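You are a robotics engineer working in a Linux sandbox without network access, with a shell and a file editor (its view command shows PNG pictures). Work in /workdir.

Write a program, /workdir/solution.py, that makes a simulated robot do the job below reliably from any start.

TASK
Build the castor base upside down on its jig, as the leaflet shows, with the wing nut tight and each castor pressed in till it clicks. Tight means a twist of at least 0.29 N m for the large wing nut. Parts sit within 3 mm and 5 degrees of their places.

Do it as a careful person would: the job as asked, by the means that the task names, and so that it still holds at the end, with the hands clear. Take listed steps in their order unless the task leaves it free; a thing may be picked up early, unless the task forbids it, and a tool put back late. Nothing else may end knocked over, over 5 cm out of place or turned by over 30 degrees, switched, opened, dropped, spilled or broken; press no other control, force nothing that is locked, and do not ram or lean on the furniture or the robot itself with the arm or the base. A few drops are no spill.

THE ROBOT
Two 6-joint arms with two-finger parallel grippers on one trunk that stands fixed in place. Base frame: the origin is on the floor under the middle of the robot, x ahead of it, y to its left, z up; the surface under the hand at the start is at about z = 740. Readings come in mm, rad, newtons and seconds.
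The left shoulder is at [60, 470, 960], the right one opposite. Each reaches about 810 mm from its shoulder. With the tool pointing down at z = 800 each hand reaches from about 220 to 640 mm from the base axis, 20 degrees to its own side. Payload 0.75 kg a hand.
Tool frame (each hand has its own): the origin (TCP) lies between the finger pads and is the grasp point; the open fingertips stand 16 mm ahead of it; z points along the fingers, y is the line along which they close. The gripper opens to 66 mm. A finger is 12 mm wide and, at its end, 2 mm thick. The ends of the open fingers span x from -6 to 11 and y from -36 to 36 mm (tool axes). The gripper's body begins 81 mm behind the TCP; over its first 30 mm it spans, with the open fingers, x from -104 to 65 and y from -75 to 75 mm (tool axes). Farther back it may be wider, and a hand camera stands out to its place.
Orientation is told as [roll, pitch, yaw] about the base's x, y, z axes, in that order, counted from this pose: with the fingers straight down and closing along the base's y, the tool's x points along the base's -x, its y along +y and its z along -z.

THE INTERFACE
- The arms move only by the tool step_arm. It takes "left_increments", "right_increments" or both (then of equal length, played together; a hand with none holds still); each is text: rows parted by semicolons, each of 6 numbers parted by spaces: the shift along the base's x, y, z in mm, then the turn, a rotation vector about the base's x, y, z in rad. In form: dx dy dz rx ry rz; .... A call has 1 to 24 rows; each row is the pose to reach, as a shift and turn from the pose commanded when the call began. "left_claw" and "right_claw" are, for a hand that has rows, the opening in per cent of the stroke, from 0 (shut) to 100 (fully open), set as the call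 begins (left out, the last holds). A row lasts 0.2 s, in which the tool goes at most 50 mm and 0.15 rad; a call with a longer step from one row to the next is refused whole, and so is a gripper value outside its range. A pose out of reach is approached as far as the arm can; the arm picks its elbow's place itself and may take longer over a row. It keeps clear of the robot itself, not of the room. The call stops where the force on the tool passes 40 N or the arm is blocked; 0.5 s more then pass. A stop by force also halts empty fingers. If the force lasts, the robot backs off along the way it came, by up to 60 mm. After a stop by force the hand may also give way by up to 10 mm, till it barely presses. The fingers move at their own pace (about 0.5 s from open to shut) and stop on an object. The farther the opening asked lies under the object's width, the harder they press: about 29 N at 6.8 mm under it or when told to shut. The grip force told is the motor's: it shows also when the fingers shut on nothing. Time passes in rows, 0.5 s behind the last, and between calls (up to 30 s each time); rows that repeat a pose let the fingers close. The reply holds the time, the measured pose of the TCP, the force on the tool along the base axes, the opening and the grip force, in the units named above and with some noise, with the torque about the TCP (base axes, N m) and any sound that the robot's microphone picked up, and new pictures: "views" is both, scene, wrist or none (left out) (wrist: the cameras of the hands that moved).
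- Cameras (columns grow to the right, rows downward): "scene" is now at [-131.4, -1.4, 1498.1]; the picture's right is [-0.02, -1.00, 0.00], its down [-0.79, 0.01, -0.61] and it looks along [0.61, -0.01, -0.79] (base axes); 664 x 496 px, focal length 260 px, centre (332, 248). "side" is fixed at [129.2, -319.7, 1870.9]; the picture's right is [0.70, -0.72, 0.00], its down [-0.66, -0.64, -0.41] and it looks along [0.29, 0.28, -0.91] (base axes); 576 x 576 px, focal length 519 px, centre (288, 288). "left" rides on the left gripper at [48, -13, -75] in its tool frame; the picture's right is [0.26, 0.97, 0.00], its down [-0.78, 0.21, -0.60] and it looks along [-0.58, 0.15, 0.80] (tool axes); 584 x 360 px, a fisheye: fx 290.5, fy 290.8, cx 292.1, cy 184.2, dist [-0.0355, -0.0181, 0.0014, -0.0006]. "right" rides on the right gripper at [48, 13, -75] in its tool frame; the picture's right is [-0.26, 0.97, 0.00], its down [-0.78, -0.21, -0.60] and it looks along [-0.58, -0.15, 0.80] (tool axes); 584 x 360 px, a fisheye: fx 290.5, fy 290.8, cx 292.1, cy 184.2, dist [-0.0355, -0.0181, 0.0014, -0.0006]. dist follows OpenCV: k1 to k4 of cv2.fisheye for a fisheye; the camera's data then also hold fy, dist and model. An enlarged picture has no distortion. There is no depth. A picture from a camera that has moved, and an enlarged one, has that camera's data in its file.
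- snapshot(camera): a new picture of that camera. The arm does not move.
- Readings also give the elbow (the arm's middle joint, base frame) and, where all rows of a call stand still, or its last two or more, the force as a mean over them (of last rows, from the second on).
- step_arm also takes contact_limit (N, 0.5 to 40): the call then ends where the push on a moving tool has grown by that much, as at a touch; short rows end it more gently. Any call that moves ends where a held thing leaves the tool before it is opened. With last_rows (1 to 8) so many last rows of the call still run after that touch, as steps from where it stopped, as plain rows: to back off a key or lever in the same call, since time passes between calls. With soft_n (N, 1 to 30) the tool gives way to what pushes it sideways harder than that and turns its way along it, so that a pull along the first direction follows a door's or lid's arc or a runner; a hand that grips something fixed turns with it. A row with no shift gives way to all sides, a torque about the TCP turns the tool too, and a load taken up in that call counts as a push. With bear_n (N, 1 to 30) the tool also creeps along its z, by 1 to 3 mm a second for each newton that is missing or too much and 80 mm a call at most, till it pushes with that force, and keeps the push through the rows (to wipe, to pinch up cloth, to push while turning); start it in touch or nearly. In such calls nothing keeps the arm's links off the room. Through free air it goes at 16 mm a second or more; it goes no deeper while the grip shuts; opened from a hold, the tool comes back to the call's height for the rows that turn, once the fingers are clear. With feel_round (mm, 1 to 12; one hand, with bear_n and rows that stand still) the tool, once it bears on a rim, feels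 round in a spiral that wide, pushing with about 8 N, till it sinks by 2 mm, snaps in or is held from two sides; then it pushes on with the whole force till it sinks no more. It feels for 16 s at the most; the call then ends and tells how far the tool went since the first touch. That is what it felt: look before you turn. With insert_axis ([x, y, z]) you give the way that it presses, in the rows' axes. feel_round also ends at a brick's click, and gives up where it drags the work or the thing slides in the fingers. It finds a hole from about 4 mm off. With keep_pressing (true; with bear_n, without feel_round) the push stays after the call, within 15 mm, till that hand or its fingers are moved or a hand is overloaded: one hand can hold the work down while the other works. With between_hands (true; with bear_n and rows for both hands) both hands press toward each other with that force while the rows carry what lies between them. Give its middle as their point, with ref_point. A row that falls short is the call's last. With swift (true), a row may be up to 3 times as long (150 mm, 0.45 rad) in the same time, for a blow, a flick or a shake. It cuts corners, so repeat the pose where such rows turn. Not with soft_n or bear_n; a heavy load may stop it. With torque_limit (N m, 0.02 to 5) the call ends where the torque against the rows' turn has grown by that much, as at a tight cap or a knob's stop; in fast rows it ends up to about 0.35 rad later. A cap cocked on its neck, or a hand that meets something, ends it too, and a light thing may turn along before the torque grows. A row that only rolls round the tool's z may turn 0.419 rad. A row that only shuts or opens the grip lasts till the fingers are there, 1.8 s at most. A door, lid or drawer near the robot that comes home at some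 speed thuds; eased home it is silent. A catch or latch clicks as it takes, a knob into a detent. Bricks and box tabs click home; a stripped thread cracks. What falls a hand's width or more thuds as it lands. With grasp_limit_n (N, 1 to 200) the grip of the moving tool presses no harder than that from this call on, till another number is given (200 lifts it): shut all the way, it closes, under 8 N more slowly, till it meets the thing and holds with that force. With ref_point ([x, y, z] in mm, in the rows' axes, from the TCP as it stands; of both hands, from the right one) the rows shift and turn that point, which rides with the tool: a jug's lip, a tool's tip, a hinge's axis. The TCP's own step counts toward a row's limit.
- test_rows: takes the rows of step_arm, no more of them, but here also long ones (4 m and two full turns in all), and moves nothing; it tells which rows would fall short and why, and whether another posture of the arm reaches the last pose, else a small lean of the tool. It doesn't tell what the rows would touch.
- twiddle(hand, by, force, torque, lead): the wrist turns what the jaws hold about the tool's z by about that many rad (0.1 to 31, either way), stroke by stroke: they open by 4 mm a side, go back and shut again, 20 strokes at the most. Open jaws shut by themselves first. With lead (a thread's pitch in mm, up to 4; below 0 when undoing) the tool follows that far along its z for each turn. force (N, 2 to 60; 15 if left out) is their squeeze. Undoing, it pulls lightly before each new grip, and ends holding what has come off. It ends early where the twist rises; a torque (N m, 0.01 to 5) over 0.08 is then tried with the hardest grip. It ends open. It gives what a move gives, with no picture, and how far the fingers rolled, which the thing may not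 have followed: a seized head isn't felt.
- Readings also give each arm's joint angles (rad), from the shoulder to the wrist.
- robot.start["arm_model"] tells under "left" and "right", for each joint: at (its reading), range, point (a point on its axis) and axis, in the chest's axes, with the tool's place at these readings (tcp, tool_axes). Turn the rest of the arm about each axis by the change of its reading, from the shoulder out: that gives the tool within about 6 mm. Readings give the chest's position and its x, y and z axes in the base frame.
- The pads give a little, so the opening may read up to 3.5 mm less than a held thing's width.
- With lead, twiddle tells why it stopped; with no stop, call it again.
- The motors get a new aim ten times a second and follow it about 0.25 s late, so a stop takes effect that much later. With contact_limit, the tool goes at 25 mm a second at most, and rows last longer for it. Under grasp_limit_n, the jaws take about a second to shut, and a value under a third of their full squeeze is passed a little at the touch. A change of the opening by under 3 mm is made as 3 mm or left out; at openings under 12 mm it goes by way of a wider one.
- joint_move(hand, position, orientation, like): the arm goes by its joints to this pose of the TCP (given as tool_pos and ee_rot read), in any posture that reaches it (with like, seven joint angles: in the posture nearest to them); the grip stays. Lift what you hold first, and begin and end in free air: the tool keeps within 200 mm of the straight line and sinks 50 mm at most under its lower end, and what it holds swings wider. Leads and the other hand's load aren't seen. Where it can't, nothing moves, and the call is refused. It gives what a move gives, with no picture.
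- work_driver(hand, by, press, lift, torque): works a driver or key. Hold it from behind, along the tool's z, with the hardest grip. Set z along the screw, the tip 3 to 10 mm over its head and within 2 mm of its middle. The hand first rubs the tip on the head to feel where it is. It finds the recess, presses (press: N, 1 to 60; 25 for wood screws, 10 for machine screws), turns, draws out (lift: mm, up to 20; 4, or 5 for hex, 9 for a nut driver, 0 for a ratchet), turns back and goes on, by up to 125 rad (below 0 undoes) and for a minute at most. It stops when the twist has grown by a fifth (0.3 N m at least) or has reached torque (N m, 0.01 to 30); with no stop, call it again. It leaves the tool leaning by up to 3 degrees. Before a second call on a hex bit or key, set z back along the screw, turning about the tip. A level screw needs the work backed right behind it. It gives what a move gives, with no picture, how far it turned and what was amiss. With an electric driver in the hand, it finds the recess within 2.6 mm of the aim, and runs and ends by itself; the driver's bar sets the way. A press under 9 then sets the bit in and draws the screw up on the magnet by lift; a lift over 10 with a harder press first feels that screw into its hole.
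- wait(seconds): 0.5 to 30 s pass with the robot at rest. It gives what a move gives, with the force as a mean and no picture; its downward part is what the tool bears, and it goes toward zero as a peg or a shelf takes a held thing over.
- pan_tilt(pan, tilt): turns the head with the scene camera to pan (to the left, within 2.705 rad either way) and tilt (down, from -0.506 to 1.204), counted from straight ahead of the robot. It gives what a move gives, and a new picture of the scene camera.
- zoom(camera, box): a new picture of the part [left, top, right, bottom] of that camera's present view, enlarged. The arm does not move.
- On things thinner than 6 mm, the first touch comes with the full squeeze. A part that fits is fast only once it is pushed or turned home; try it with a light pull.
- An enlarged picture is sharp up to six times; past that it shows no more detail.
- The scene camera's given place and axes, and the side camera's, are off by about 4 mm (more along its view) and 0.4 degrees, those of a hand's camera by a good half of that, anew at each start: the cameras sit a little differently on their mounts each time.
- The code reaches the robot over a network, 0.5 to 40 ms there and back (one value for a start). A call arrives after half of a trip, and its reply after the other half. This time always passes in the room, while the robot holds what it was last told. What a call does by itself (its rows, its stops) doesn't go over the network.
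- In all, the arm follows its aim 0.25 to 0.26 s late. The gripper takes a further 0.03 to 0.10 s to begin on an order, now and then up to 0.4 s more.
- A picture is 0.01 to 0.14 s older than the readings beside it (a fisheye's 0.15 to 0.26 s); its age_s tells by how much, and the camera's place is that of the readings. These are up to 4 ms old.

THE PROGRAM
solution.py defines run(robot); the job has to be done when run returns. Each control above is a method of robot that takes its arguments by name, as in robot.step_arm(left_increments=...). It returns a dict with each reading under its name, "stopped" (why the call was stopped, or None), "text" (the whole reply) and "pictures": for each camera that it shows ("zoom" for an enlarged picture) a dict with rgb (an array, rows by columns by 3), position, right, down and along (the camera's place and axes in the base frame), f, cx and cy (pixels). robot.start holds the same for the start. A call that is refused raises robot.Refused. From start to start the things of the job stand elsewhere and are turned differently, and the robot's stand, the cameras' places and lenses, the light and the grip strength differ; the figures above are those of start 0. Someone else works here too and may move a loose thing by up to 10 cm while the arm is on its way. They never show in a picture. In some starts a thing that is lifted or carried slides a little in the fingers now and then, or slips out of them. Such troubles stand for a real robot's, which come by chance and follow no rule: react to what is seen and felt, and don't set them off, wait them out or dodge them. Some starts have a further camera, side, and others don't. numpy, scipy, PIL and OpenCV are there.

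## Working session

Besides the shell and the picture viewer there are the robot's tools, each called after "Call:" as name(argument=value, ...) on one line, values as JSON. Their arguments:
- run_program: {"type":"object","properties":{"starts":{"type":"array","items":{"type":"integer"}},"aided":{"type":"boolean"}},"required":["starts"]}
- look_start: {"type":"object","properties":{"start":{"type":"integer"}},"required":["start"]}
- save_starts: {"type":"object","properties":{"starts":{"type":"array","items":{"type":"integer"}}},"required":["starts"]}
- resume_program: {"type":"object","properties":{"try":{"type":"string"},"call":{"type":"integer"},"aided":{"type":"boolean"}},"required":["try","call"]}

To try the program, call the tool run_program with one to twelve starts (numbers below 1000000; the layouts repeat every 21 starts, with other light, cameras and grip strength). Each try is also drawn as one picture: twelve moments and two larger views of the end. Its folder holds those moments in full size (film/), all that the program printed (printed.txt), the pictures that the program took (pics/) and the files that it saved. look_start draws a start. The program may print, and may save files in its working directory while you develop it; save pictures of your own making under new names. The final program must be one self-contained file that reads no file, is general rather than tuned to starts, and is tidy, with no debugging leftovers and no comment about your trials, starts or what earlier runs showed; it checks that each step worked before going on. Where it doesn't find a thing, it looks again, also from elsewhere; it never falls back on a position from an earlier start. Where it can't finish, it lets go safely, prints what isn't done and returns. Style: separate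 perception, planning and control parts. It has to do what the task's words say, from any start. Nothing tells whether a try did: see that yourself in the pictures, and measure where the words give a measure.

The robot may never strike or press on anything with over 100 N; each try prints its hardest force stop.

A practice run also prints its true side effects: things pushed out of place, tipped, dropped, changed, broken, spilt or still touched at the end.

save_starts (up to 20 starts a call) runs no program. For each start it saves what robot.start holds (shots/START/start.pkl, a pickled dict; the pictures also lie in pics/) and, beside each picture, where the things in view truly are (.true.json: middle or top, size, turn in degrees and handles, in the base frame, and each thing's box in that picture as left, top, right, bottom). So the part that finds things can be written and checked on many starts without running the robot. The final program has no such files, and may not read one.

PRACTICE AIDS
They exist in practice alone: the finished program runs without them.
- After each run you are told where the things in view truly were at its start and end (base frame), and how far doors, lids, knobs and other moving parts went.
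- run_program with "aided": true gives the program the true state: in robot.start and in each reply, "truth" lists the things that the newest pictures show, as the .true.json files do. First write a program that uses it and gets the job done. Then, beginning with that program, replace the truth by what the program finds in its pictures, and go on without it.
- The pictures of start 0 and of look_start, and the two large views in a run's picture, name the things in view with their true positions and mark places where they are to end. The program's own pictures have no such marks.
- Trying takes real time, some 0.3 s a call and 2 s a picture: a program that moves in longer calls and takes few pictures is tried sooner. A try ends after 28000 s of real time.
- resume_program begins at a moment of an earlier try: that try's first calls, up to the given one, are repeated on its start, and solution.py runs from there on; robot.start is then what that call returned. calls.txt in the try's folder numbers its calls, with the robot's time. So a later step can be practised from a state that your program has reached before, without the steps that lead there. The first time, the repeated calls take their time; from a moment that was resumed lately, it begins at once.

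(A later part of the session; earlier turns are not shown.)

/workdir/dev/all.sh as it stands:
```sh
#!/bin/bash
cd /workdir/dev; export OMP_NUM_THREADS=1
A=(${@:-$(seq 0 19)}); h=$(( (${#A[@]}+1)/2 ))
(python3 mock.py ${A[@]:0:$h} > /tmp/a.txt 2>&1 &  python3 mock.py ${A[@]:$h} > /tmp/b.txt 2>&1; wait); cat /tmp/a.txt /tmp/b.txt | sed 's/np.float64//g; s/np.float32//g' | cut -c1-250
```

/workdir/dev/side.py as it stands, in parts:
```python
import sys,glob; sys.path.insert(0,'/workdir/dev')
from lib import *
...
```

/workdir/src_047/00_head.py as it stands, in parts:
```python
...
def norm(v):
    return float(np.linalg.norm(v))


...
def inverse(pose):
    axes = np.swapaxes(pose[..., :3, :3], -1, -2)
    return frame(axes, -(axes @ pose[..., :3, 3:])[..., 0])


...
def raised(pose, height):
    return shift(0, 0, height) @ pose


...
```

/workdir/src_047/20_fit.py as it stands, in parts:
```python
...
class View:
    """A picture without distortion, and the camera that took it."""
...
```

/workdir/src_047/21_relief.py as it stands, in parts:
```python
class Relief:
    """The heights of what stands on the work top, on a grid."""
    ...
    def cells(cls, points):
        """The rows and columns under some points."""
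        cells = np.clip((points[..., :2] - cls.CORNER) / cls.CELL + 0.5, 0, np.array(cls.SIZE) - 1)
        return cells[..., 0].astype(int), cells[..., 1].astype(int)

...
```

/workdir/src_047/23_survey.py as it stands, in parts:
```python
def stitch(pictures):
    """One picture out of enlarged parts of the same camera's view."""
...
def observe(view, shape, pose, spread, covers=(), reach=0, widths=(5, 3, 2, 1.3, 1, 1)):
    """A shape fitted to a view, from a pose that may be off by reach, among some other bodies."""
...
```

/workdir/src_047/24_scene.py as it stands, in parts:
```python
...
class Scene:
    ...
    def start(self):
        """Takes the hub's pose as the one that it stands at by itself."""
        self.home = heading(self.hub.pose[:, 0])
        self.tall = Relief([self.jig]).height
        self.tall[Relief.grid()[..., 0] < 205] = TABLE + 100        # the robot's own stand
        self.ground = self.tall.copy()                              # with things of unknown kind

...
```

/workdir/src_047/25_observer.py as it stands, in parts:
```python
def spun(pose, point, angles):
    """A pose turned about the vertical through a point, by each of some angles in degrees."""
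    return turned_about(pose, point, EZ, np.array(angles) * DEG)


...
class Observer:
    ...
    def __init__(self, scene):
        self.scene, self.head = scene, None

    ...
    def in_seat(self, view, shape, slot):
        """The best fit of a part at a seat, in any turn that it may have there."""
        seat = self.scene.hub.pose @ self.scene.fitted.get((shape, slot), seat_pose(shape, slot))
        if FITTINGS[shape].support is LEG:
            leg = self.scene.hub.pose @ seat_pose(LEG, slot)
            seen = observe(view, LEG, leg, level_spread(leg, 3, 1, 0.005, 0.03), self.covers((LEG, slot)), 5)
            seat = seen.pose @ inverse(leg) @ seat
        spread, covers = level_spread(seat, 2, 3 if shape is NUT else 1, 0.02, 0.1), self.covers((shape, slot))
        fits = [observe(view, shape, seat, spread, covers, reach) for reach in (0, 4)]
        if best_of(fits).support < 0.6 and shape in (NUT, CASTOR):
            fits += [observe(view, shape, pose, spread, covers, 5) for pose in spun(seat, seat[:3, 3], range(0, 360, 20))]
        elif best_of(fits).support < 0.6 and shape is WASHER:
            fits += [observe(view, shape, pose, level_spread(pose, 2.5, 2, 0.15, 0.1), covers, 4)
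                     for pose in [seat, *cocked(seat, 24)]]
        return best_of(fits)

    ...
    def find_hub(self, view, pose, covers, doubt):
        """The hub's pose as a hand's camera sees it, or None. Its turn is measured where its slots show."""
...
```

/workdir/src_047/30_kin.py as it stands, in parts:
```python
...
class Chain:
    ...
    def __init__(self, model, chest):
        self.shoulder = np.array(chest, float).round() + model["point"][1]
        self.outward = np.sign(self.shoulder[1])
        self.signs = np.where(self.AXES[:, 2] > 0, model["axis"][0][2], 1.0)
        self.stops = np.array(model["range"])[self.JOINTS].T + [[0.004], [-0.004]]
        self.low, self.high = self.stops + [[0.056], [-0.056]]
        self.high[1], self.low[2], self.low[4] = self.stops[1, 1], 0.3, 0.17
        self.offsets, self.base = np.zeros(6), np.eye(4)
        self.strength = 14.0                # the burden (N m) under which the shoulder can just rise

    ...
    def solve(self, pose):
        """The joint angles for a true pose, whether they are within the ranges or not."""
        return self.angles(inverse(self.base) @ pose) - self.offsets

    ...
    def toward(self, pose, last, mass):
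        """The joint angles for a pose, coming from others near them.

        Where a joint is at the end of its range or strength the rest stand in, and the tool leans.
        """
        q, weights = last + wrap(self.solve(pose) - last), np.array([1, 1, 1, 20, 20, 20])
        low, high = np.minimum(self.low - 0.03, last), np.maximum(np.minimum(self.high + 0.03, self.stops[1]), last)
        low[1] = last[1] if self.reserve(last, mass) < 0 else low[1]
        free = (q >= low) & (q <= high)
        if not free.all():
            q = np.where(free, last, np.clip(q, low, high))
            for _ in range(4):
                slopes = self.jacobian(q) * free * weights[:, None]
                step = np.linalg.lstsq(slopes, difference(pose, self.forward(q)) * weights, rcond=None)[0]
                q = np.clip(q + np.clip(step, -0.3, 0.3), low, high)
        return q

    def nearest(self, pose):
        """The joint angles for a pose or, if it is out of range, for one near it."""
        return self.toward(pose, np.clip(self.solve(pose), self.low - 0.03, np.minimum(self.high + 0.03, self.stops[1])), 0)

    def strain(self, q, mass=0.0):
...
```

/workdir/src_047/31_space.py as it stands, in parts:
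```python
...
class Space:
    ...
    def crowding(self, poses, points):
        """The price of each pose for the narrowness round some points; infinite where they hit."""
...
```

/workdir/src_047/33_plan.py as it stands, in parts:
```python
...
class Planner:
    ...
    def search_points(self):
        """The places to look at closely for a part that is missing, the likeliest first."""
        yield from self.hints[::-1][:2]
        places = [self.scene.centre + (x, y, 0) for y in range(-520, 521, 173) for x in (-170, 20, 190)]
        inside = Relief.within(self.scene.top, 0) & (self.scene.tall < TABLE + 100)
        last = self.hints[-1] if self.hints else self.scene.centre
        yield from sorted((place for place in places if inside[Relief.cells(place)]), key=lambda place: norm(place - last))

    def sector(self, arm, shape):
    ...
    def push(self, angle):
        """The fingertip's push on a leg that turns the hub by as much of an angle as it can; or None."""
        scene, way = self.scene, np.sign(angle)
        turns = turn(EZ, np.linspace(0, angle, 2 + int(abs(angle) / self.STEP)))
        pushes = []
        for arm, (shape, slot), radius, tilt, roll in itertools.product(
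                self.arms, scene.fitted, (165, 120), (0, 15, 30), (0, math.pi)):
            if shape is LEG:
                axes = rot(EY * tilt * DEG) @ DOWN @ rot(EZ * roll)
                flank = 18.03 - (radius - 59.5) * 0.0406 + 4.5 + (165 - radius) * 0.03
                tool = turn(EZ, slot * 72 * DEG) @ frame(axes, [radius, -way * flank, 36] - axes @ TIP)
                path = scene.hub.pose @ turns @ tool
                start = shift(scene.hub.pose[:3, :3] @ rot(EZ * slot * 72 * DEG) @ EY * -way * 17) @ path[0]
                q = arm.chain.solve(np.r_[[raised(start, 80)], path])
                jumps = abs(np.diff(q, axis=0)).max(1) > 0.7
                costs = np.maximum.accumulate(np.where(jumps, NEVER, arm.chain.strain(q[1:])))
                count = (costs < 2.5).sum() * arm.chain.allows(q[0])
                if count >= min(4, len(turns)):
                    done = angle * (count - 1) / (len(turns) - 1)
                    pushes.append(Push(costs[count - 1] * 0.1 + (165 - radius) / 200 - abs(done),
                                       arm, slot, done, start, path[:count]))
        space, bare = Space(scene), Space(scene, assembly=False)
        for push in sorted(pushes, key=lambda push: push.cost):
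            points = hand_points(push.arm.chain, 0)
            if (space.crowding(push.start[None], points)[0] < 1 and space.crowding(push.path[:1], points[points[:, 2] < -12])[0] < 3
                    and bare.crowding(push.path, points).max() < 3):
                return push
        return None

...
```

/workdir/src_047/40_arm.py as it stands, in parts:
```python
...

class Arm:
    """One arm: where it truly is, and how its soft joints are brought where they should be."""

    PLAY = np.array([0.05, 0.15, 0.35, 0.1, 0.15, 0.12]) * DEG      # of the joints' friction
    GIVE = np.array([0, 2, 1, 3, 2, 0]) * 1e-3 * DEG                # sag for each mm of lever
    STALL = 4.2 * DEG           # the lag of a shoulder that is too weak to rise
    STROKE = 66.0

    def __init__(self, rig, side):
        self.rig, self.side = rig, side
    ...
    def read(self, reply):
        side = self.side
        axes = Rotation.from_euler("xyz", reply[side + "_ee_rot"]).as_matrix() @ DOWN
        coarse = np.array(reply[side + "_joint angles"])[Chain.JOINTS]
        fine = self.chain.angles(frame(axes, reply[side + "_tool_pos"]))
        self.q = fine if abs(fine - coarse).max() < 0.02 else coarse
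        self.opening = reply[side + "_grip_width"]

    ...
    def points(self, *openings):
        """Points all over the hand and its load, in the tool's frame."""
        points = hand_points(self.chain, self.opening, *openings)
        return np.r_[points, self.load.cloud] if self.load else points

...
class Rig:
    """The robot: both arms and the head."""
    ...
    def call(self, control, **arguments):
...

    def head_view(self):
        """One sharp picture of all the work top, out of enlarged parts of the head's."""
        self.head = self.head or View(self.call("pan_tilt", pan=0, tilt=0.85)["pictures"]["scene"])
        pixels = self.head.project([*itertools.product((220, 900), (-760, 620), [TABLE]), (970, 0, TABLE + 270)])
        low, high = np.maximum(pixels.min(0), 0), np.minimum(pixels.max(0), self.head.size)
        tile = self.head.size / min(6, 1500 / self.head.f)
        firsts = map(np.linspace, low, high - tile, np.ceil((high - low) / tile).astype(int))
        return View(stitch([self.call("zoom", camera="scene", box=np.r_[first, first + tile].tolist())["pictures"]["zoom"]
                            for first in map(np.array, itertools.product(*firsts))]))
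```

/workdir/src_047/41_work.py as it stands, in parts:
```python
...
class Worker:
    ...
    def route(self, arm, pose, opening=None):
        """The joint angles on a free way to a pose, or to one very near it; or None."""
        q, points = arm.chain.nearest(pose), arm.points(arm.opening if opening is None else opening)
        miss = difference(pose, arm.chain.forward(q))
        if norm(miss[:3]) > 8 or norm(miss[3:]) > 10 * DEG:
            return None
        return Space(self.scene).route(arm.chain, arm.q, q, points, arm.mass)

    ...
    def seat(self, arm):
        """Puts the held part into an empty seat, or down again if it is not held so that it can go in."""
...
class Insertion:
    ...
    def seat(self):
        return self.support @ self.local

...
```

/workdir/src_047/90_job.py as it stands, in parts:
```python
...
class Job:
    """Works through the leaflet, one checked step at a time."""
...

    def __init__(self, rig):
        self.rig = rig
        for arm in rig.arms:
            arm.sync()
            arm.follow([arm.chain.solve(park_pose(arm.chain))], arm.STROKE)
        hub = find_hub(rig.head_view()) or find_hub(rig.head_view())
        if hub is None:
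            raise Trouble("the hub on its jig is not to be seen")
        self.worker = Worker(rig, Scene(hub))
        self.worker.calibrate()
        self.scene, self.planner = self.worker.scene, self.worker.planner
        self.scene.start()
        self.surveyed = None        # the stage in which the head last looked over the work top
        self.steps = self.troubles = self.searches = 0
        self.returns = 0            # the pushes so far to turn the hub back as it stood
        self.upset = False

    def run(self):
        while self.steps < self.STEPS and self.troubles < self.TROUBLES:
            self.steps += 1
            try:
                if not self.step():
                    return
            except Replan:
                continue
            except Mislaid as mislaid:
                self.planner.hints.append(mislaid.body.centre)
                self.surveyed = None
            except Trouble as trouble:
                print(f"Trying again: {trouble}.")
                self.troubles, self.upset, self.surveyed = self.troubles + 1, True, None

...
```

```bash
cd /workdir; sed -n 1,330p src/41_work.py
```

```text
def field(point, half):
    """The corners of a cube round a point, for a picture to take in."""
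    return point + half * np.array(list(itertools.product((-1, 1), repeat=3)))


class Worker:
    """The skills: moving about, looking, taking, putting down, seating and turning the hub."""

    def __init__(self, rig, scene):
        self.rig, self.scene = rig, scene
        self.observer, self.planner = Observer(scene), Planner(scene, rig.arms)

    def route(self, arm, pose, opening=None):
        """The joint angles on a free way to a pose, or to one very near it; or None."""
        q, points = arm.chain.nearest(pose), arm.points(arm.opening if opening is None else opening)
        miss = difference(pose, arm.chain.forward(q))
        if norm(miss[:3]) > 8 or norm(miss[3:]) > 10 * DEG:
            return None
        return Space(self.scene).route(arm.chain, arm.q, q, points, arm.mass)

    def travel(self, arm, pose, opening=None, rest=0):
        """Takes a hand through free air to a pose, and keeps it still there for some rows."""
        q = arm.chain.nearest(pose)
        resync = norm(difference(pose, arm.pose)[:3]) > 150 and arm.chain.allows(q, 0.04)
        for _ in range(2):
            route = self.route(arm, pose, opening)
            if route is None:
                raise Trouble(f"the {arm.side} arm has no free way to where it is needed")
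            arm.follow(route, opening, 0 if resync else rest)
            if abs(arm.q - q).max() < 0.3 and norm(difference(arm.chain.forward(q), arm.pose)[:3]) < 50:
                break
        else:
            raise Trouble(f"the {arm.side} arm does not get to where it is needed")
        if resync:
            with contextlib.suppress(Trouble):
                arm.sync(q)
            arm.send([arm.aim] * rest)

    def park(self, but=None):
        for arm in self.rig.arms:
            pose = park_pose(arm.chain)
            if arm is not but and norm(difference(pose, arm.pose)[:3]) > 50:
                self.travel(arm, pose)

    def look_from(self, arm, tool, opening=None):
        """Brings a hand to where its camera has a good view of what it would grip at a tool pose."""
        pose = Space(self.scene).above(look_pose(tool), arm.points(opening or arm.opening), 6)
        self.travel(arm, pose, opening, rest=2)

    def picture_of(self, arm, body):
        return arm.picture(apply(body.pose, body.shape.corners(22)))

    def calibrate(self):
        """Looks at the hub from some sides with each hand, to learn how the arms truly stand."""
        hub, calibration = self.scene.hub, Calibration(self.rig.arms, self.scene.hub)
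        for arm in self.rig.arms:
            found, mounted = 0, False
            for view in ((0, 55, 240), (40, 45, 230), (0, 58, 240, 69), (-40, 45, 230), (0, 58, 240, -69),
                         (20, 38, 270), (-20, 38, 270), (0, 45, 300)):
                pose = view_pose(arm, self.scene.centre + 50 * EZ, *view)
                if (found < 5 or not mounted) and arm.chain.allows(arm.chain.solve(pose), 0.05):
                    self.travel(arm, pose, arm.STROKE, rest=2)
                    picture = arm.picture()
                    if mount := find_mount(picture, arm.mount, arm.fingers()):
                        calibration.add(arm, mount, False)
                        mounted = True
                    if find_camera(picture, hub, 0.05 if found else 0.2):
                        calibration.add(arm, picture.camera, True)
                        calibration.solve()
                        found += 1
            self.park()
            if found < 3 or not mounted:
                raise Trouble(f"the {arm.side} hand's camera does not find the hub and its own fingers")

    def survey(self):
        """Looks over the work top with the head, and from close by at fitted parts that it misses."""
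        self.park()
        view, gone = self.rig.head_view(), []
        for shape, slot in self.observer.overview(view):
            seat = (self.scene.hub.pose @ seat_pose(shape, slot))[:3, 3]
            arm = self.approach(seat)
            if arm and not self.observer.confirm(arm.picture(field(seat, 70)), shape, slot):
                gone.append(self.scene.fitted.pop((shape, slot)))
        if gone:
            self.observer.overview(view)

    def approach(self, point):
        """Brings a hand to where its camera has a wide view of a point; gives the arm, or None."""
        arm = min(self.rig.arms, key=lambda arm: norm(point - arm.chain.shoulder))
        space = Space(self.scene)
        for view in itertools.product((0, 35, -35), (70, 58, 82, 46), (260, 320)):
            pose = view_pose(arm, point, *view)
            if arm.chain.allows(arm.chain.solve(pose), 0.05) and space.clearance(pose, arm.points()) > space.GAP:
                self.park(but=arm)
                self.travel(arm, pose, arm.STROKE, rest=2)
                return arm
        return None

    def inspect(self, point, shape):
        """Looks for loose parts of a kind round a point, with the camera of the nearer hand."""
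        if arm := self.approach(point):
            self.observer.close_view(arm.picture(), shape)

    def sight(self, move):
        """Looks closely at a move's part; gives the number of the grip to take it with, and the picture."""
        arm, body, grips = move.arm, move.body, GRIPS[move.body.shape]
        grip = self.planner.grip_for(move, 0.15)
        self.park(but=arm)
        for _ in range(3):
            self.look_from(arm, body.pose @ grips.poses[grip], grips.openings[grip])
            view = self.picture_of(arm, body)
            if not self.observer.refine(view, body):
                self.scene.forget(body)
                self.inspect(body.centre, body.shape)
                raise Mislaid(body)
            grip = self.planner.grip_for(move, 1.0)
            if grip is None:
                raise Replan
            if abs(arm.chain.solve(look_pose(body.pose @ grips.poses[grip])) - arm.q).max() < 0.6:
                break
        return grip, view

    def reach(self, arm, tool, opening):
        """Brings the open fingers down round what they are to grip."""
        over = Space(self.scene).above(tool, hand_points(arm.chain, opening))
        self.travel(arm, over, opening)
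        arm.settle(over, 1.5, 5.0, 1.5 * DEG, tries=2)
        arm.line(tool, pace=10)
        if difference(tool, arm.pose)[2] < -7:
            raise Trouble("the fingers met something on their way down")
        arm.settle(tool, 0.9, 1.1, 1.5 * DEG, tries=3)

    def grasp(self, arm, body, grip):
        grips = GRIPS[body.shape]
        tool, opening = body.pose @ grips.poses[grip], grips.openings[grip]
        if apply(tool, hand_points(arm.chain, opening))[:, 2].min() < TABLE + 1:
            tool = raised(tool, -1.2)       # a flat part is taken with the fingertips on the work top
        self.reach(arm, tool, opening)
        arm.grip(0)
        if not -4 < arm.opening - grips.widths[grip] < 3:
            raise Trouble(f"the fingers did not close on the {body.shape.name} as planned")
        held = inverse(arm.pose) @ body.pose
        held = shift(0, -(held @ grips.poses[grip])[1, 3], 0) @ held
        self.scene.loose.remove(body)
        arm.load = Load(body.shape, arm.pose, held, grips.widths[grip], opening, grips.swivels[grip])

    def lift(self, arm):
        start = arm.pose
        for _ in range(2):
            if difference(arm.pose, start)[2] < 14:
                arm.trace([raised(arm.pose, height) for height in (4, 9, 18, 32)])
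        self.check_grip(arm)

    def check_grip(self, arm):
        if arm.opening < arm.load.width - 8:
            raise Trouble(f"the {arm.load.shape.name} has slipped out of the fingers")

    def look_at_load(self, arm, around=np.zeros((0, 3))):
        """Fits the held part anew; gives the picture, which takes in some more points, and the part's body."""
        self.check_grip(arm)
        load = arm.load
        cloud = apply(load.held, load.shape.cloud)
        view = arm.picture(np.r_[around, apply(arm.pose, cloud[np.linalg.norm(cloud, axis=1) < 65]),
                                 field(apply(arm.pose, PAD), 22)])
        body = self.observer.find_load(view, arm.pose, load)
        return view, body or Body(arm.pose @ load.held, shape=load.shape)

    def release(self, arm, expected):
        """Lets go and looks where the part has come to rest; gives the picture and the part's body."""
        tool, body = arm.pose, Body(expected, shape=arm.load.shape)
        self.scene.loose.append(body)
        arm.unload()
        self.look_from(arm, tool)
        view = self.picture_of(arm, body)
        if not self.observer.find_released(view, body):
            self.scene.loose.remove(body)
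            raise Mislaid(body)
        return view, body

    def put_down(self, arm, staging=None):
        """Puts the held part on a free place of the work top."""
        load = arm.load
        staging = staging or self.planner.staging(Body(load.tool @ load.held, shape=load.shape))
        for _ in range(3):
            places, held = staging.best(Space(self.scene), arm, load), load.held
            place = next((place for place in places if self.route(arm, raised(place, 25) @ inverse(held)) is not None), None)
            if place is None:
                break
            self.travel(arm, raised(place, 25) @ inverse(held), rest=2)
            self.look_at_load(arm)
            if norm(difference(load.held, held)[3:]) < 8 * DEG:
                self.set_down(arm, place)
                return
        self.put_back(arm)
        raise Trouble(f"no place was found for the {load.shape.name}")

    def set_down(self, arm, place):
        tool = place @ inverse(arm.load.held)
        arm.line(raised(tool, 6), pace=10)
        arm.settle(raised(tool, 5), 3.0, 1.5, 1.0 * DEG, tries=2)
        arm.line(raised(tool, -2.5), pace=3, free=False)
        self.release(arm, place)

    def seat(self, arm):
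        """Puts the held part into an empty seat, or down again if it is not held so that it can go in."""
        load = arm.load
        for _ in range(3):
            choice, held = self.planner.seat_for(arm, load), load.held
            if choice is None:
                self.put_down(arm)
                return
            insertion = Insertion(self, arm, *choice)
            insertion.sight()
            if norm(difference(load.held, held)[3:]) < 4 * DEG:
                break
        insertion.enter()
        self.finish(insertion)

    def finish(self, insertion):
        """Takes a part the rest of the way into its seat, lets go and checks that it sits."""
        arm = insertion.arm
        if insertion.shape is not CASTOR:
            arm.line(insertion.tool(insertion.fitting.end), pace=6, free=False)
        elif insertion.press():
            self.leave_clicked(arm, Body(insertion.seat, shape=CASTOR), insertion.slot)
            return
        view, body = self.release(arm, insertion.seat)
        slot = self.observer.seated_slot(view, body)
        if slot is None:
            raise Replan
        self.scene.adopt(body, slot)

    def leave_clicked(self, arm, castor, slot):
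        """Lets go of a castor that has clicked. It counts as fitted at once, so that it is not pulled at again."""
        tool = arm.pose
        self.scene.adopt(castor, slot)
        arm.unload()
        self.look_from(arm, tool)
        if not self.observer.confirm(self.picture_of(arm, castor), CASTOR, slot):
            raise Trouble("a castor is not to be seen in its seat")

    def carry_out(self, move):
        """Takes a loose part to its seat or to a staging place.

        One that sits already is left there; a castor that stands in its bush is pressed home.
        """
        arm, body = move.arm, move.body
        grip, view = self.sight(move)
        if body.shape is self.scene.next_shape() and body.shape is not CASTOR:
            slot = self.observer.seated_slot(view, body)
            if slot is not None:
                self.scene.adopt(body, slot)
                return
        self.planner.tried.append(body.pose @ GRIPS[body.shape].poses[grip])
        self.grasp(arm, body, grip)
        slot = self.scene.slot_near(body)
        if body.shape is CASTOR and slot is not None and lean(body.pose) < 8 * DEG and not move.staging:
            insertion = Insertion(self, arm, slot, self.scene.seat_like(body, slot))
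            insertion.look()
            self.finish(insertion)
        else:
            self.lift(arm)
            if move.staging:
                self.put_down(arm, move.staging)
            else:
                self.seat(arm)
        self.planner.tried.pop()

    def turn_hub(self, angle):
        """Turns the hub by as much of an angle as one push on a leg can."""
        push = self.planner.push(angle)
        if push is None:
            raise Trouble("no leg is within reach to turn the hub by")
        arm, scene = push.arm, self.scene
        riders = {body: inverse(scene.hub.pose) @ body.pose for body in scene.riders()}
        self.park(but=arm)
        self.travel(arm, Space(scene).above(push.start, hand_points(arm.chain, 0)), 0)
        arm.line(push.start, pace=12)
        arm.settle(push.start, 2.0, 2.0, 2 * DEG, tries=1)
        arm.line(push.path[0], pace=6)
        try:
            arm.trace(push.path[1:], rest=1, free=False)
            for _ in range(3):
                if push.lack(scene.centre) * np.sign(angle) > 1.5 * DEG:
                    arm.catch_up(push.path[-1])
        finally:
            scene.turn_hub(push.angle - push.lack(scene.centre))
            for body, pose in riders.items():
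                body.pose = scene.hub.pose @ pose
        arm.line(arm.pose @ inverse(push.path[0]) @ blend(push.path[0], push.start, 0.6), pace=6)
        self.travel(arm, Space(scene).above(look_pose(arm.pose), arm.points(50), 6))
        arm.grip(50)
        self.look_at_leg(arm, push.slot)

    def look_at_leg(self, arm, slot):
        leg = Body(self.scene.hub.pose @ seat_pose(LEG, slot), shape=LEG)
        pose = self.observer.find_leg(self.picture_of(arm, leg), leg.pose, slot)
        if pose is None:
            raise Trouble("a fitted leg is not where it should be")
        return pose

    def tighten(self):
        """Holds a leg with one hand and runs the nut down with the other till it is tight."""
        fork = self.planner.fork()
        brace = fork and self.planner.brace(fork)
        if not brace:
            raise Trouble("the nut and a leg are not both within reach")
        helper, slot, grip = brace
        self.park(but=helper)
        self.look_from(helper, self.scene.hub.pose @ seat_pose(LEG, slot) @ grip, 60)
        self.reach(helper, self.look_at_leg(helper, slot) @ grip, 60)
        helper.grip(0)
        if abs(helper.opening - 33) > 5:
            raise Trouble("the fingers did not close on a leg's end")
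        helper.line(raised(helper.pose, -2), free=False)
        self.travel(fork.arm, fork.pose(STUD_TOP + 32), Arm.STROKE, rest=2)
        Spanner(self, fork).run()
        self.park(but=helper)
        helper.grip(60)

    def recover(self):
        """Frees the hands after a step that went wrong, and puts down what they still carry."""
        for arm in sorted(self.rig.arms, key=lambda arm: norm(arm.pose[:2, 3] - self.scene.centre[:2])):
            if arm.load and arm.opening < arm.load.width - 8:
                arm.load = None
            if not arm.load and 5 < arm.opening < 55:
                arm.relax()
                arm.grip(arm.opening + 10)
```

```bash
cd /workdir; sed -n 331,540p src/41_work.py
```

```text
            if way_up := Space(self.scene).climb(arm.chain, arm.q, arm.points(), arm.mass)[1:]:
                arm.follow(way_up, free=False)
            if not arm.synced:
                arm.sync()
        for arm in self.rig.arms:
            if arm.load:
                self.put_down(arm)

    def put_back(self, arm):
        """Lowers what a hand holds till it bears on something: where it was taken, if there is a way there."""
        with contextlib.suppress(Trouble):
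            self.travel(arm, Space(self.scene).above(arm.load.tool, arm.points()))
        load, start = arm.load, arm.pose
        height = apply(start @ load.held, load.shape.cloud)[:, 2].min() - TABLE
        with contextlib.suppress(Trouble):
            for drop in np.arange(4, height + 10, 4):
                arm.line(raised(start, -drop), pace=4, free=False)
                if difference(arm.pose, start)[2] > 5 - drop:
                    break
        self.planner.hints.append(apply(arm.pose @ load.held, load.shape.middle))
        arm.unload()


class Insertion:
    """Bringing a held part into a seat, by what the hand's camera sees of both."""

    OFFSETS = np.array([(0, 0, 0), (0, 0, 0), (1, 0, 0), (-0.5, 0.9, 0), (-0.5, -0.9, 0)])     # of the tries

    def __init__(self, worker, arm, slot, seat):
        self.worker, self.arm, self.slot, self.shape = worker, arm, slot, arm.load.shape
        self.fitting = FITTINGS[self.shape]
        self.support = worker.scene.hub.pose @ support_pose(self.shape, slot)
        self.local = inverse(self.support) @ seat
        self.offset = np.zeros(3)       # how far off the middle it is being offered

    @property
    def seat(self):
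        return self.support @ self.local

    @property
    def tip(self):
        """The part's leading end, in the tool's frame."""
        return apply(self.arm.load.held, self.fitting.tip)

    @property
    def miss(self):
        """Where the leading end is, from where it is when the part sits."""
        return apply(self.arm.pose, self.tip) - apply(self.seat, self.fitting.tip) - self.offset

    @property
    def entered(self):
        entry, bite = self.fitting.entry, self.fitting.bite
        return self.miss[2] < entry - bite and norm(self.miss[:2]) < max(2 * bite, 3)

    def tool(self, height):
        return shift(self.offset + height * EZ) @ self.seat @ inverse(self.arm.load.held)

    @property
    def mouth(self):
        return apply(self.seat, self.fitting.tip) + self.fitting.entry * EZ

    def look(self, doubt=3.0):
        """Fits the part and its seat anew; tells whether both were seen."""
        on_leg = self.fitting.support is LEG
        around = field(self.mouth, 32) if on_leg else field(self.worker.scene.centre + 55 * EZ, 45)
        view, body = self.worker.look_at_load(self.arm, np.r_[around, field(self.mouth, 20)])
        support = self.worker.observer.find_support(view, self.shape, self.slot, self.support, [body], doubt)
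        if support is not None:
            self.support = support
        return support is not None and body.support > 0

    def sight(self):
        """Finds the seat from over it, or from behind or beside that if it does not show well there."""
        arm, space, over = self.arm, Space(self.worker.scene), self.tool(self.fitting.entry + 14)
        back = unit((over @ arm.mount)[:3, 2] * [-1, -1, 0])
        steps = [back * distance for distance in (35, 70, 105)]
        steps += [np.cross(EZ, back) * side + EZ * rise for rise in (0, 20) for side in (50, -50)]
        poses = [over] + [space.above(shift(step) @ over, arm.points(), 5) for step in steps]
        poses = [pose for pose in poses if arm.chain.allows(arm.chain.solve(pose), -0.02)]
        for pose in sorted(poses, key=self.outlook, reverse=True)[:3]:
            self.worker.travel(arm, pose, rest=2)
            if self.look():
                return
        raise Trouble(f"the {self.shape.name} and its seat are not both to be seen")

    def outlook(self, tool):
        """How well the camera sees the seat from a tool pose. A leg must not hide the hub's slots."""
        arm, rims = self.arm, apply(self.worker.scene.hub.pose, SLOT_RIMS)
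        merit = min(arm.margin(tool, self.mouth), 35)
        if self.shape is LEG:
            covers = [(LEG, tool @ arm.load.held), *((finger.shape, tool @ finger.pose) for finger in arm.fingers())]
            merit += min((~hidden((tool @ arm.mount)[:3, 3], rims, covers)).sum(), 80)
        return merit

    def align(self):
        """Brings the leading end just over the mouth."""
        height, play = self.fitting.entry + 3.5, self.fitting.play
        if norm(self.miss[:2]) > 25:
            self.worker.travel(self.arm, self.tool(height + 10))
        self.arm.line(self.tool(height + 1), pace=8)
        for _ in range(3):
            self.arm.settle(self.tool(height), 0.75 * play, 1.8, 0.7 * DEG, tries=4, point=self.tip)
            self.arm.send([self.arm.aim])
            self.look(doubt=1.0)
            if norm(self.miss[:2]) < play and norm(difference(self.tool(height), self.arm.pose)[3:]) < 1.3 * DEG:
                return

    def enter(self):
        """Gets the leading end into the mouth. Where it lands on the rim it is slid in, or offered anew."""
        entry, play, drift = self.fitting.entry, self.fitting.play, np.zeros(3)
        depth = entry - self.fitting.bite - (6 if self.fitting.firm else 3.5)
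        for offset in self.OFFSETS:
            self.offset = self.support[:3, :3] @ self.fitting.lead + offset * play - drift
            self.align()
            self.arm.line(self.tool(depth), pace=4, rest=1, free=False)
            self.offset = np.zeros(3)
            seen = self.look()
            drift = np.clip(drift + self.miss * [0.5, 0.5, 0], -2.5 * play, 2.5 * play)
            for _ in range(2 if self.fitting.firm else 0):
                if seen and not self.entered and norm(self.miss[:2]) < 5:
                    self.slide(depth)
                    seen = self.look()
            if self.entered:
                return
            self.arm.line(raised(self.arm.pose, entry + 6 - self.miss[2]), pace=6)
            if not seen or self.shape is LEG:       # which may have turned the hub
                self.sight()
        raise Trouble(f"the {self.shape.name} does not go into its seat")

    def slide(self, depth):
        """Sweeps the leading end over the mouth; the farther sideways, since the arm is softest that way."""
        miss, tool = self.miss * [1, 1, 0], self.tool(depth)
        sideways = unit(np.cross(EZ, self.mouth - self.arm.chain.shoulder))
        sweep = -unit(miss + 2 * sideways * (miss @ sideways)) * (norm(miss) + 3.5)
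        self.arm.trace([shift(sweep * share) @ tool for share in (0.4, 0.7, 1, 1, 0.3, -0.4, 0)], rest=1, free=False)

    def press(self):
        """Presses the part down, harder and harder; tells whether it clicked."""
        rig = self.worker.rig
        snaps = rig.snaps
        with contextlib.suppress(Stopped):
            self.arm.line(self.tool(2), pace=4, free=False)
            for force in (10, 16, 21, 25):
                if rig.snaps == snaps:
                    self.arm.press(self.tool(0.5), self.tip, force)
        return rig.snaps > snaps


class Spanner:
    """Running the wing nut down by half turns, with the fingers astride it."""

    TIGHT_LAG = 5.5 * DEG       # of the roll joint: some 0.7 N m, well over what is asked
    ASTRIDE, END = 26.0, 2.95

    def __init__(self, worker, fork):
        self.worker, self.scene, self.fork, self.arm = worker, worker.scene, fork, fork.arm
        self.posture = fork.arm.q

    def run(self):
        height = self.measure()
        for count in range(24):
            self.lower(self.fork.pose(max(HUB_TOP + DISC_TOP + WASHER_TOP + height + 4, 87)), first=not count)
            firm = self.stroke(slowly=height < 0.9)
            height = self.measure()
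            if firm and height < 0.5:
                self.scene.tight = True
                return
        raise Trouble("the wing nut does not come down")

    def measure(self):
        """The nut's height over the washer."""
        height = self.worker.observer.find_nut(self.arm.picture(field(self.scene.centre + 78 * EZ, 45)))
        if height is None:
            raise Trouble("the wing nut is not to be seen on the stud")
        return height

    def lower(self, pose, first):
        """Keeps the hand at a pose. Once it has rolled, its joints have shaken free of their friction."""
        miss = apply(pose, PAD) - apply(self.arm.pose, PAD)
        if first or norm(miss) > 12:
            self.arm.line(pose, pace=8)
            self.arm.settle(pose, 1.0, 1.5, 1.0 * DEG, point=PAD)
        elif norm(miss) > 1.5:
            self.arm.catch_up(pose)

    def stroke(self, slowly):
        """Turns the nut by up to half a turn; tells whether it came up tight."""
        arm, firm, self.posture = self.arm, False, self.arm.q
        self.roll(self.fork.roll_for(self.scene.hub.pose @ self.scene.fitted[NUT, 0]))
        for count in range(60):
            lag = np.subtract(*arm.rolled)
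            step = (0.25 if lag < 2 * DEG else 0.12) if slowly else math.inf
            self.roll(min(arm.rolled[0] + step, self.END), *(() if count else (self.ASTRIDE, 3)))
            firm = np.subtract(*arm.rolled) > self.TIGHT_LAG
            if firm or arm.rolled[0] > self.END - 0.01:
                break
        self.roll(arm.rolled[1] - 0.2, arm.STROKE)
        self.roll(0, arm.STROKE, 1)
        return firm

    def roll(self, angle, opening=None, pause=0):
        """Rolls the hand. The robot stops where a wing slips off a finger, which does no harm."""
        try:
            self.arm.roll(angle, opening, pause)
        except Stopped:
            self.arm.sync(np.r_[self.posture[:5], self.arm.q[5]])
```

```bash
cd /workdir; cat src/*.py > /tmp/all.py; awk 'length>120{print FILENAME": "FNR": "length}' src/*.py; echo; awk 'length>110{n++} END{print n}' src/*.py; python3 -m pyflakes /tmp/all.py 2>&1 | head; python3 - <<'E'
import ast,re,collections
s=open('/tmp/all.py').read(); t=ast.parse(s)
names=collections.Counter(re.findall(r'[A-Za-z_]\w*',s))
for n in ast.walk(t):
    if isinstance(n,(ast.FunctionDef,ast.ClassDef)) and names[n.name]<2: print('unused def',n.name)
    if isinstance(n,ast.Name) and isinstance(n.ctx,ast.Store) and names[n.id]<2: print('unused var',n.id)
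    if isinstance(n,ast.Attribute) and isinstance(n.ctx,ast.Store) and names[n.attr]<2: print('unused attr',n.attr)
for f in ast.walk(t):
    if isinstance(f,ast.FunctionDef):
        loads={x.id for x in ast.walk(f) if isinstance(x,ast.Name) and isinstance(x.ctx,ast.Load)}
        for a in f.args.args:
            if a.arg not in loads and a.arg not in('self','cls'): print('unused arg',f.name,a.arg)
        for x in ast.walk(f):
            if isinstance(x,ast.Name) and isinstance(x.ctx,ast.Store) and x.id not in loads and x.id!='_': print('unused local',f.name,x.id)
E
cat dev/mk.sh; cat dev/dbg.py | head -150
```

```text
src/25_observer.py: 164: 122
src/30_kin.py: 104: 124
src/33_plan.py: 175: 123
src/33_plan.py: 234: 132
src/40_arm.py: 287: 122
src/41_work.py: 188: 125

48
python3.13: No module named pyflakes
#!/bin/bash
# debug build; args = python lines appended (RESUME=..., UNTIL=...)
cd /workdir; (cat src/*.py dev/store.py dev/dbg.py; for a in "$@"; do echo "$a"; done) > solution.py; python3 -m py_compile solution.py && echo built
LOG=[]
class Proxy:
    def __init__(s,robot,n=0): s._r=robot; s.start=robot.start; s.Refused=robot.Refused; s.n=n; s.t=robot.start.get('t',0); Proxy.me=s; s.last={}; s.peak=0
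    def __getattr__(s,name):
        if name.startswith('_'): raise AttributeError(name)
        def call(**k):
            try: r=getattr(s._r,name)(**k)
            except s.Refused as e: LOG.append(dict(name=name,args=k,refused=str(e))); note('REFUSED',name,str(e)[:200]); raise
            s.n+=1; s.t=r.get('t',s.t)
            keep={a:b for a,b in r.items() if a not in('pictures','arm_model')}
            if 'left_tool_pos' in r: s.last=keep
            if r.get('stopped'): note('STOP',r['stopped'])
            if r.get('heard'): note('HEARD',r['heard'])
            LOG.append(dict(name=name,args=k,reply=keep,n=s.n,where=[f.name for f in traceback.extract_stack() if f.name not in('hook','<lambda>')][-9:-2])); return r
        return call
def note(*a):
    line='[%d %.0fs] '%(Proxy.me.n,Proxy.me.t)+' '.join(('%.2f'%x if isinstance(x,(float,np.floating)) else str(x)) for x in a)
    with open('notes.txt','a') as f: f.write(line+'\n')
def hooked(owner,name):
    def deco(f):
        old=owner[name] if isinstance(owner,dict) else getattr(owner,name)
        def hook(*a,**k): return f(old,*a,**k)
        if isinstance(owner,dict): owner[name]=hook
        else: setattr(owner,name,hook)
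    return deco
def force(arm): return np.array(Proxy.me.last[arm.side+'_ft_force'])
DEPTH=[0]; SEEN=[]
@hooked(globals(),'locate')
def _(old,view,shape,poses,*a):
    b=old(view,shape,poses,*a); SEEN.append((b or Body(poses[0],shape=shape),bool(b),poses[0])); return b
def watch(name):
    @hooked(Observer,name)
    def _(old,o,view,*a):
        top=not DEPTH[0]; n=Proxy.me.n; t=time.process_time()
        if top: os.makedirs('o',exist_ok=True); store((o,view,a),'o/%04d_%s.pkl'%(n,name)); SEEN.clear()
        DEPTH[0]+=1
        try: r=old(o,view,*a)
        finally: DEPTH[0]-=1
        if top:
            if name in('overview','close_view'):
                sc=o.scene; bodies=sc.loose+sc.assembly()+sc.fixtures; im=overlay(view,bodies)
                note(name,'cpu %.1f'%(time.process_time()-t),'turned %.1f'%(sc.turned/DEG),'fitted',len(sc.fitted),'missing',{s.name:c for s,c in sc.missing().items() if c},'loose',[(b.shape.name[:4],*b.centre.round().astype(int).tolist()) for b in sc.loose])
            else:
                view.__dict__.setdefault('found',[]).extend(b for b,_,_ in SEEN)
                if name=='find_nut' and r is not None: view.found.append(Body(o.scene.hub.pose@o.scene.fitted[NUT,0],shape=NUT))
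                im=overlay(view,view.found)
                note('   ',name,*['%s %s s%.2f n%d d%s'%(b.shape.name,'' if ok else 'LOST',b.support,b.seen,difference(b.pose,g)*U) for b,ok,g in SEEN],'' if name not in('find_nut','seated_slot','confirm') else r,'cpu %.1f'%(time.process_time()-t))
                del_found=view.found
            os.makedirs('s',exist_ok=True); cv2.imwrite('s/%04d.jpg'%n,im[...,::-1],[1,88])
        return r
for _n in 'overview close_view refine find_load find_leg find_support seated_slot find_released find_nut confirm'.split(): watch(_n)
@hooked(Job,'step')
def _(old,j):
    os.makedirs('st',exist_ok=True); store(j,'st/%04d.pkl'%Proxy.me.n); pickle.dump(LOG,open('log.pkl','wb'))
    if UNTIL(j): raise KeyboardInterrupt
    try: return old(j)
    except Trouble as e: note('TROUBLE',type(e).__name__,str(e),[f.name for f in traceback.extract_tb(e.__traceback__) if f.name!='hook'][2:]); raise
@hooked(Calibration,'solve')
def _(old,c):
    r=old(c); note('cal',r,c.hub.pose[:3,3]); return r
@hooked(Worker,'carry_out')
def _(old,w,m): note('MOVE',m.arm.side,m.body.shape.name,m.body.centre,'cost %.1f'%m.cost,'staging' if m.staging else ''); old(w,m)
@hooked(Worker,'grasp')
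def _(old,w,arm,body,k):
    tool=body.pose@GRIPS[body.shape].poses[k]
    try: old(w,arm,body,k)
    finally: note('  grasp',k,'tilt %.0f'%(180-lean(arm.pose)/DEG),'q',np.array2string(arm.q,precision=2),'miss',difference(tool,arm.pose)*U,'width %.1f of %.1f'%(arm.opening,GRIPS[body.shape].widths[k]),'F',force(arm))
@hooked(Worker,'release')
def _(old,w,arm,e):
    note('  release',e[:3,3],'off',difference(arm.pose@arm.load.held,e)*U,'tilt %.0f'%(180-lean(arm.pose)/DEG),'q',np.array2string(arm.q,precision=2),'F',force(arm)); return old(w,arm,e)
@hooked(Insertion,'look')
def _(old,s,*a,**k): r=old(s,*a,**k); note('  look miss',s.miss,'rot',difference(s.arm.pose,s.tool(0))[3:]*57.3,'F',force(s.arm),'w %.1f'%s.arm.opening,'m %.0f'%s.arm.margin(s.arm.pose,s.mouth)); return r
@hooked(Arm,'press')
def _(old,arm,goal,point,f):
    try: old(arm,goal,point,f)
    finally: note('  press',f,'tip',apply(arm.pose,point)-apply(goal,point),'rot',difference(arm.pose,goal)[3:]*57.3,'F',force(arm))
@hooked(Worker,'turn_hub')
def _(old,w,a):
    t=w.scene.turned; note('TURN %.0f'%(a/DEG)); old(w,a); note('  turned %.1f -> %.1f'%(wrap(w.scene.turned-t)/DEG,w.scene.turned/DEG))
@hooked(Spanner,'stroke')
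def _(old,s,slowly):
    r=old(s,slowly); note('  stroke',slowly,r); return r
@hooked(Insertion,'slide')
def _(old,s,d): note('  slide'); old(s,d)
@hooked(Arm,'sync')
def _(old,arm,q=None):
    p,b=arm.pose,arm.bias/DEG; old(arm,q); note('  sync',arm.side,'moved',difference(arm.pose,p)*U,'bias was',b,'' if q is None else 'miss %s'%(difference(arm.pose,arm.chain.forward(q))*U),'strength %.1f res %.1f'%(arm.chain.strength,arm.reserve),arm.synced)
@hooked(Worker,'lift')
def _(old,w,arm):
    p=arm.pose; old(w,arm); note('  lift',difference(arm.pose,p)*U,'res %.2f'%arm.reserve)
@hooked(Scene,'adopt')
def _(old,s,b,slot): note('FITTED',b.shape.name,slot); old(s,b,slot)
RESUME=None; UNTIL=lambda j:False
@hooked(Job,'__init__')
def _(old,j,rig):
    if RESUME: j.__dict__.update(fetch(RESUME,Proxy.me).__dict__); AFTER(j)
    else: old(j,rig)
@hooked(Rig,'__init__')
def _(old,r,robot):
    if not RESUME: old(r,robot)
AFTER=lambda j:None
_run=run
def run(robot):
    try: _run(Proxy(robot,int(RESUME[-8:-4]) if RESUME else 0))
    except KeyboardInterrupt: pass
    except Exception: print(traceback.format_exc()[-900:]); note(traceback.format_exc())
    finally: pickle.dump(LOG,open('log.pkl','wb')); note('END')
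```

```bash
cd /workdir; grep -al Traceback runs/0[3-4]*/notes.txt 2>/dev/null; cat > /tmp/e.py <<'E'
import sys; sys.path.insert(0,'/workdir/dev'); from sub import sub
sub('25_observer.py',
('''            fits += [observe(view, shape, pose, spread, covers, 5) for pose in spun(seat, seat[:3, 3], range(0, 360, 20))]
''','''            fits += [observe(view, shape, pose, spread, covers, 5)
                     for pose in spun(seat, seat[:3, 3], range(0, 360, 20))]
'''))
sub('30_kin.py',
('''        low, high = np.minimum(self.low - 0.03, last), np.maximum(np.minimum(self.high + 0.03, self.stops[1]), last)
''','''        low, high = np.minimum(self.limits[0], last), np.maximum(self.limits[1], last)
'''),
('''        return self.toward(pose, np.clip(self.solve(pose), self.low - 0.03, np.minimum(self.high + 0.03, self.stops[1])), 0)
''','''        return self.toward(pose, np.clip(self.solve(pose), *self.limits), 0)
'''),
('''        self.offsets, self.base = np.zeros(6), np.eye(4)
''','''        self.limits = self.low - 0.03, np.minimum(self.high + 0.03, self.stops[1])     # for want of better
        self.offsets, self.base = np.zeros(6), np.eye(4)
'''))
sub('33_plan.py',
('''        yield from sorted((place for place in places if inside[Relief.cells(place)]), key=lambda place: norm(place - last))
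''','''        places = [place for place in places if inside[Relief.cells(place)]]
        yield from sorted(places, key=lambda place: norm(place - last))
'''),
('''            if (space.crowding(push.start[None], points)[0] < 1 and space.crowding(push.path[:1], points[points[:, 2] < -12])[0] < 3
''','''            if (space.crowding(push.start[None], points)[0] < 1
                    and space.crowding(push.path[:1], points[points[:, 2] < -12])[0] < 3
'''))
sub('40_arm.py',
('''    def head_view(self):
        """One sharp picture of all the work top, out of enlarged parts of the head's."""
        self.head = self.head or View(self.call("pan_tilt", pan=0, tilt=0.85)["pictures"]["scene"])
''','''    def turn_head(self, pan, tilt):
        self.head = View(self.call("pan_tilt", pan=pan, tilt=tilt)["pictures"]["scene"])

    def head_view(self):
        """One sharp picture of all the work top, out of enlarged parts of the head's."""
'''),
('''        return View(stitch([self.call("zoom", camera="scene", box=np.r_[first, first + tile].tolist())["pictures"]["zoom"]
                            for first in map(np.array, itertools.product(*firsts))]))
''','''        boxes = [np.r_[first, first + tile].tolist() for first in map(np.array, itertools.product(*firsts))]
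        return View(stitch([self.call("zoom", camera="scene", box=box)["pictures"]["zoom"] for box in boxes]))
'''),
('''class Arm:
''','''FAULTS = (Trouble, ValueError, IndexError, cv2.error)      # the others: sums that fail on an odd picture or pose


class Arm:
'''))
sub('41_work.py',
('''            place = next((place for place in places if self.route(arm, raised(place, 25) @ inverse(held)) is not None), None)
''','''            places = (place for place in places if self.route(arm, raised(place, 25) @ inverse(held)) is not None)
            place = next(places, None)
'''))
sub('90_job.py',
('''    def __init__(self, rig):
        self.rig = rig
''','''    def __init__(self, rig, gaze):
        """Finds the hub, with the head at a pan and tilt, and sets the arms' reckoning by it."""
        self.rig = rig
'''),
('''        hub = find_hub(rig.head_view()) or find_hub(rig.head_view())
''','''        rig.turn_head(*gaze)
        hub = find_hub(rig.head_view())
'''),
('''            except Trouble as trouble:
                print(f"Trying again''','''            except FAULTS as trouble:
                print(f"Trying again'''),
('''            with contextlib.suppress(Trouble):
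                for arm in self.rig.arms:''','''            with contextlib.suppress(*FAULTS):
                for arm in self.rig.arms:'''),
('''def run(robot):
    try:
        job = Job(Rig(robot))
    except Trouble as trouble:
        print(f"Nothing is built: {trouble}.")
        return
''','''def begin(rig):
    """The job, ready for its first step, or None. Each further attempt looks from another side."""
    for gaze in ((0.0, 0.85), (0.12, 0.78), (-0.12, 0.92)):
        try:
            return Job(rig, gaze)
        except FAULTS as trouble:
            print(f"Looking again: {trouble}.")
    return None


def run(robot):
    job = begin(Rig(robot))
    if job is None:
        print("Not done: nothing is built, since the hub's place could not be measured.")
        return
'''))
E
python3 /tmp/e.py; sed -i 's/^def _(old,j,rig):/def _(old,j,rig,gaze):/; s/    else: old(j,rig)$/    else: old(j,rig,gaze)/; s/except Trouble as e: note(.TROUBLE.,/except FAULTS as e: note("TROUBLE",/' dev/dbg.py; grep -n "gaze\|FAULTS" dev/dbg.py; grep -n "Job\|head_view" dev/*.py dev/*.sh | grep -v dbg.py | head -20
```

```text
57:    except FAULTS as e: note("TROUBLE",type(e).__name__,str(e),[f.name for f in traceback.extract_tb(e.__traceback__) if f.name!='hook'][2:]); raise
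95:def _(old,j,rig,gaze):
97:    else: old(j,rig,gaze)
dev/mock.py:1:# ideal-execution simulation of Job on the saved first surveys
dev/mock.py:45:    Arm.picture=picture; Rig.head_view=lambda r:None; lib.find_hub=lambda v:Body(F['hub'],shape=HUB); Worker.calibrate=lambda w:None
dev/mock.py:82:    wrap_(Job,'carry_out',carry)
dev/mock.py:98:    Q2={}; t0=time.time(); rig=Rig(robot); robot.arms=rig.arms; job=Job(rig); Job.TROUBLES=1; job.run()
```

```bash
cd /workdir; sed -i 's/Rig.head_view=lambda r:None;/Rig.head_view=lambda r:None; Rig.turn_head=lambda r,p,t:None;/; s/job=Job(rig);/job=Job(rig,(0,0));/' dev/mock.py; dev/all.sh 0 3 2>&1 | tail; awk 'length>120{print FILENAME": "FNR": "length}' src/*.py; dev/mk.sh "Job.TROUBLES=10"
```

```text
0 ok t 865 cpu 39 calls 545 pics 125 stage 5 turns 8 tuck 0 {'bush': 1.05, 'leg': 0.95, 'cast': 0.99, 'clam': 1.16, 'wash': 0.83, 'wing': 1.14}
3 ok t 915 cpu 36 calls 569 pics 128 stage 6 turns 8 tuck 2 {'cast': 1.59, 'leg': 0.93, 'clam': 1.16, 'wash': 0.82, 'wing': 1.05, 'bush': 0.73}
built
```

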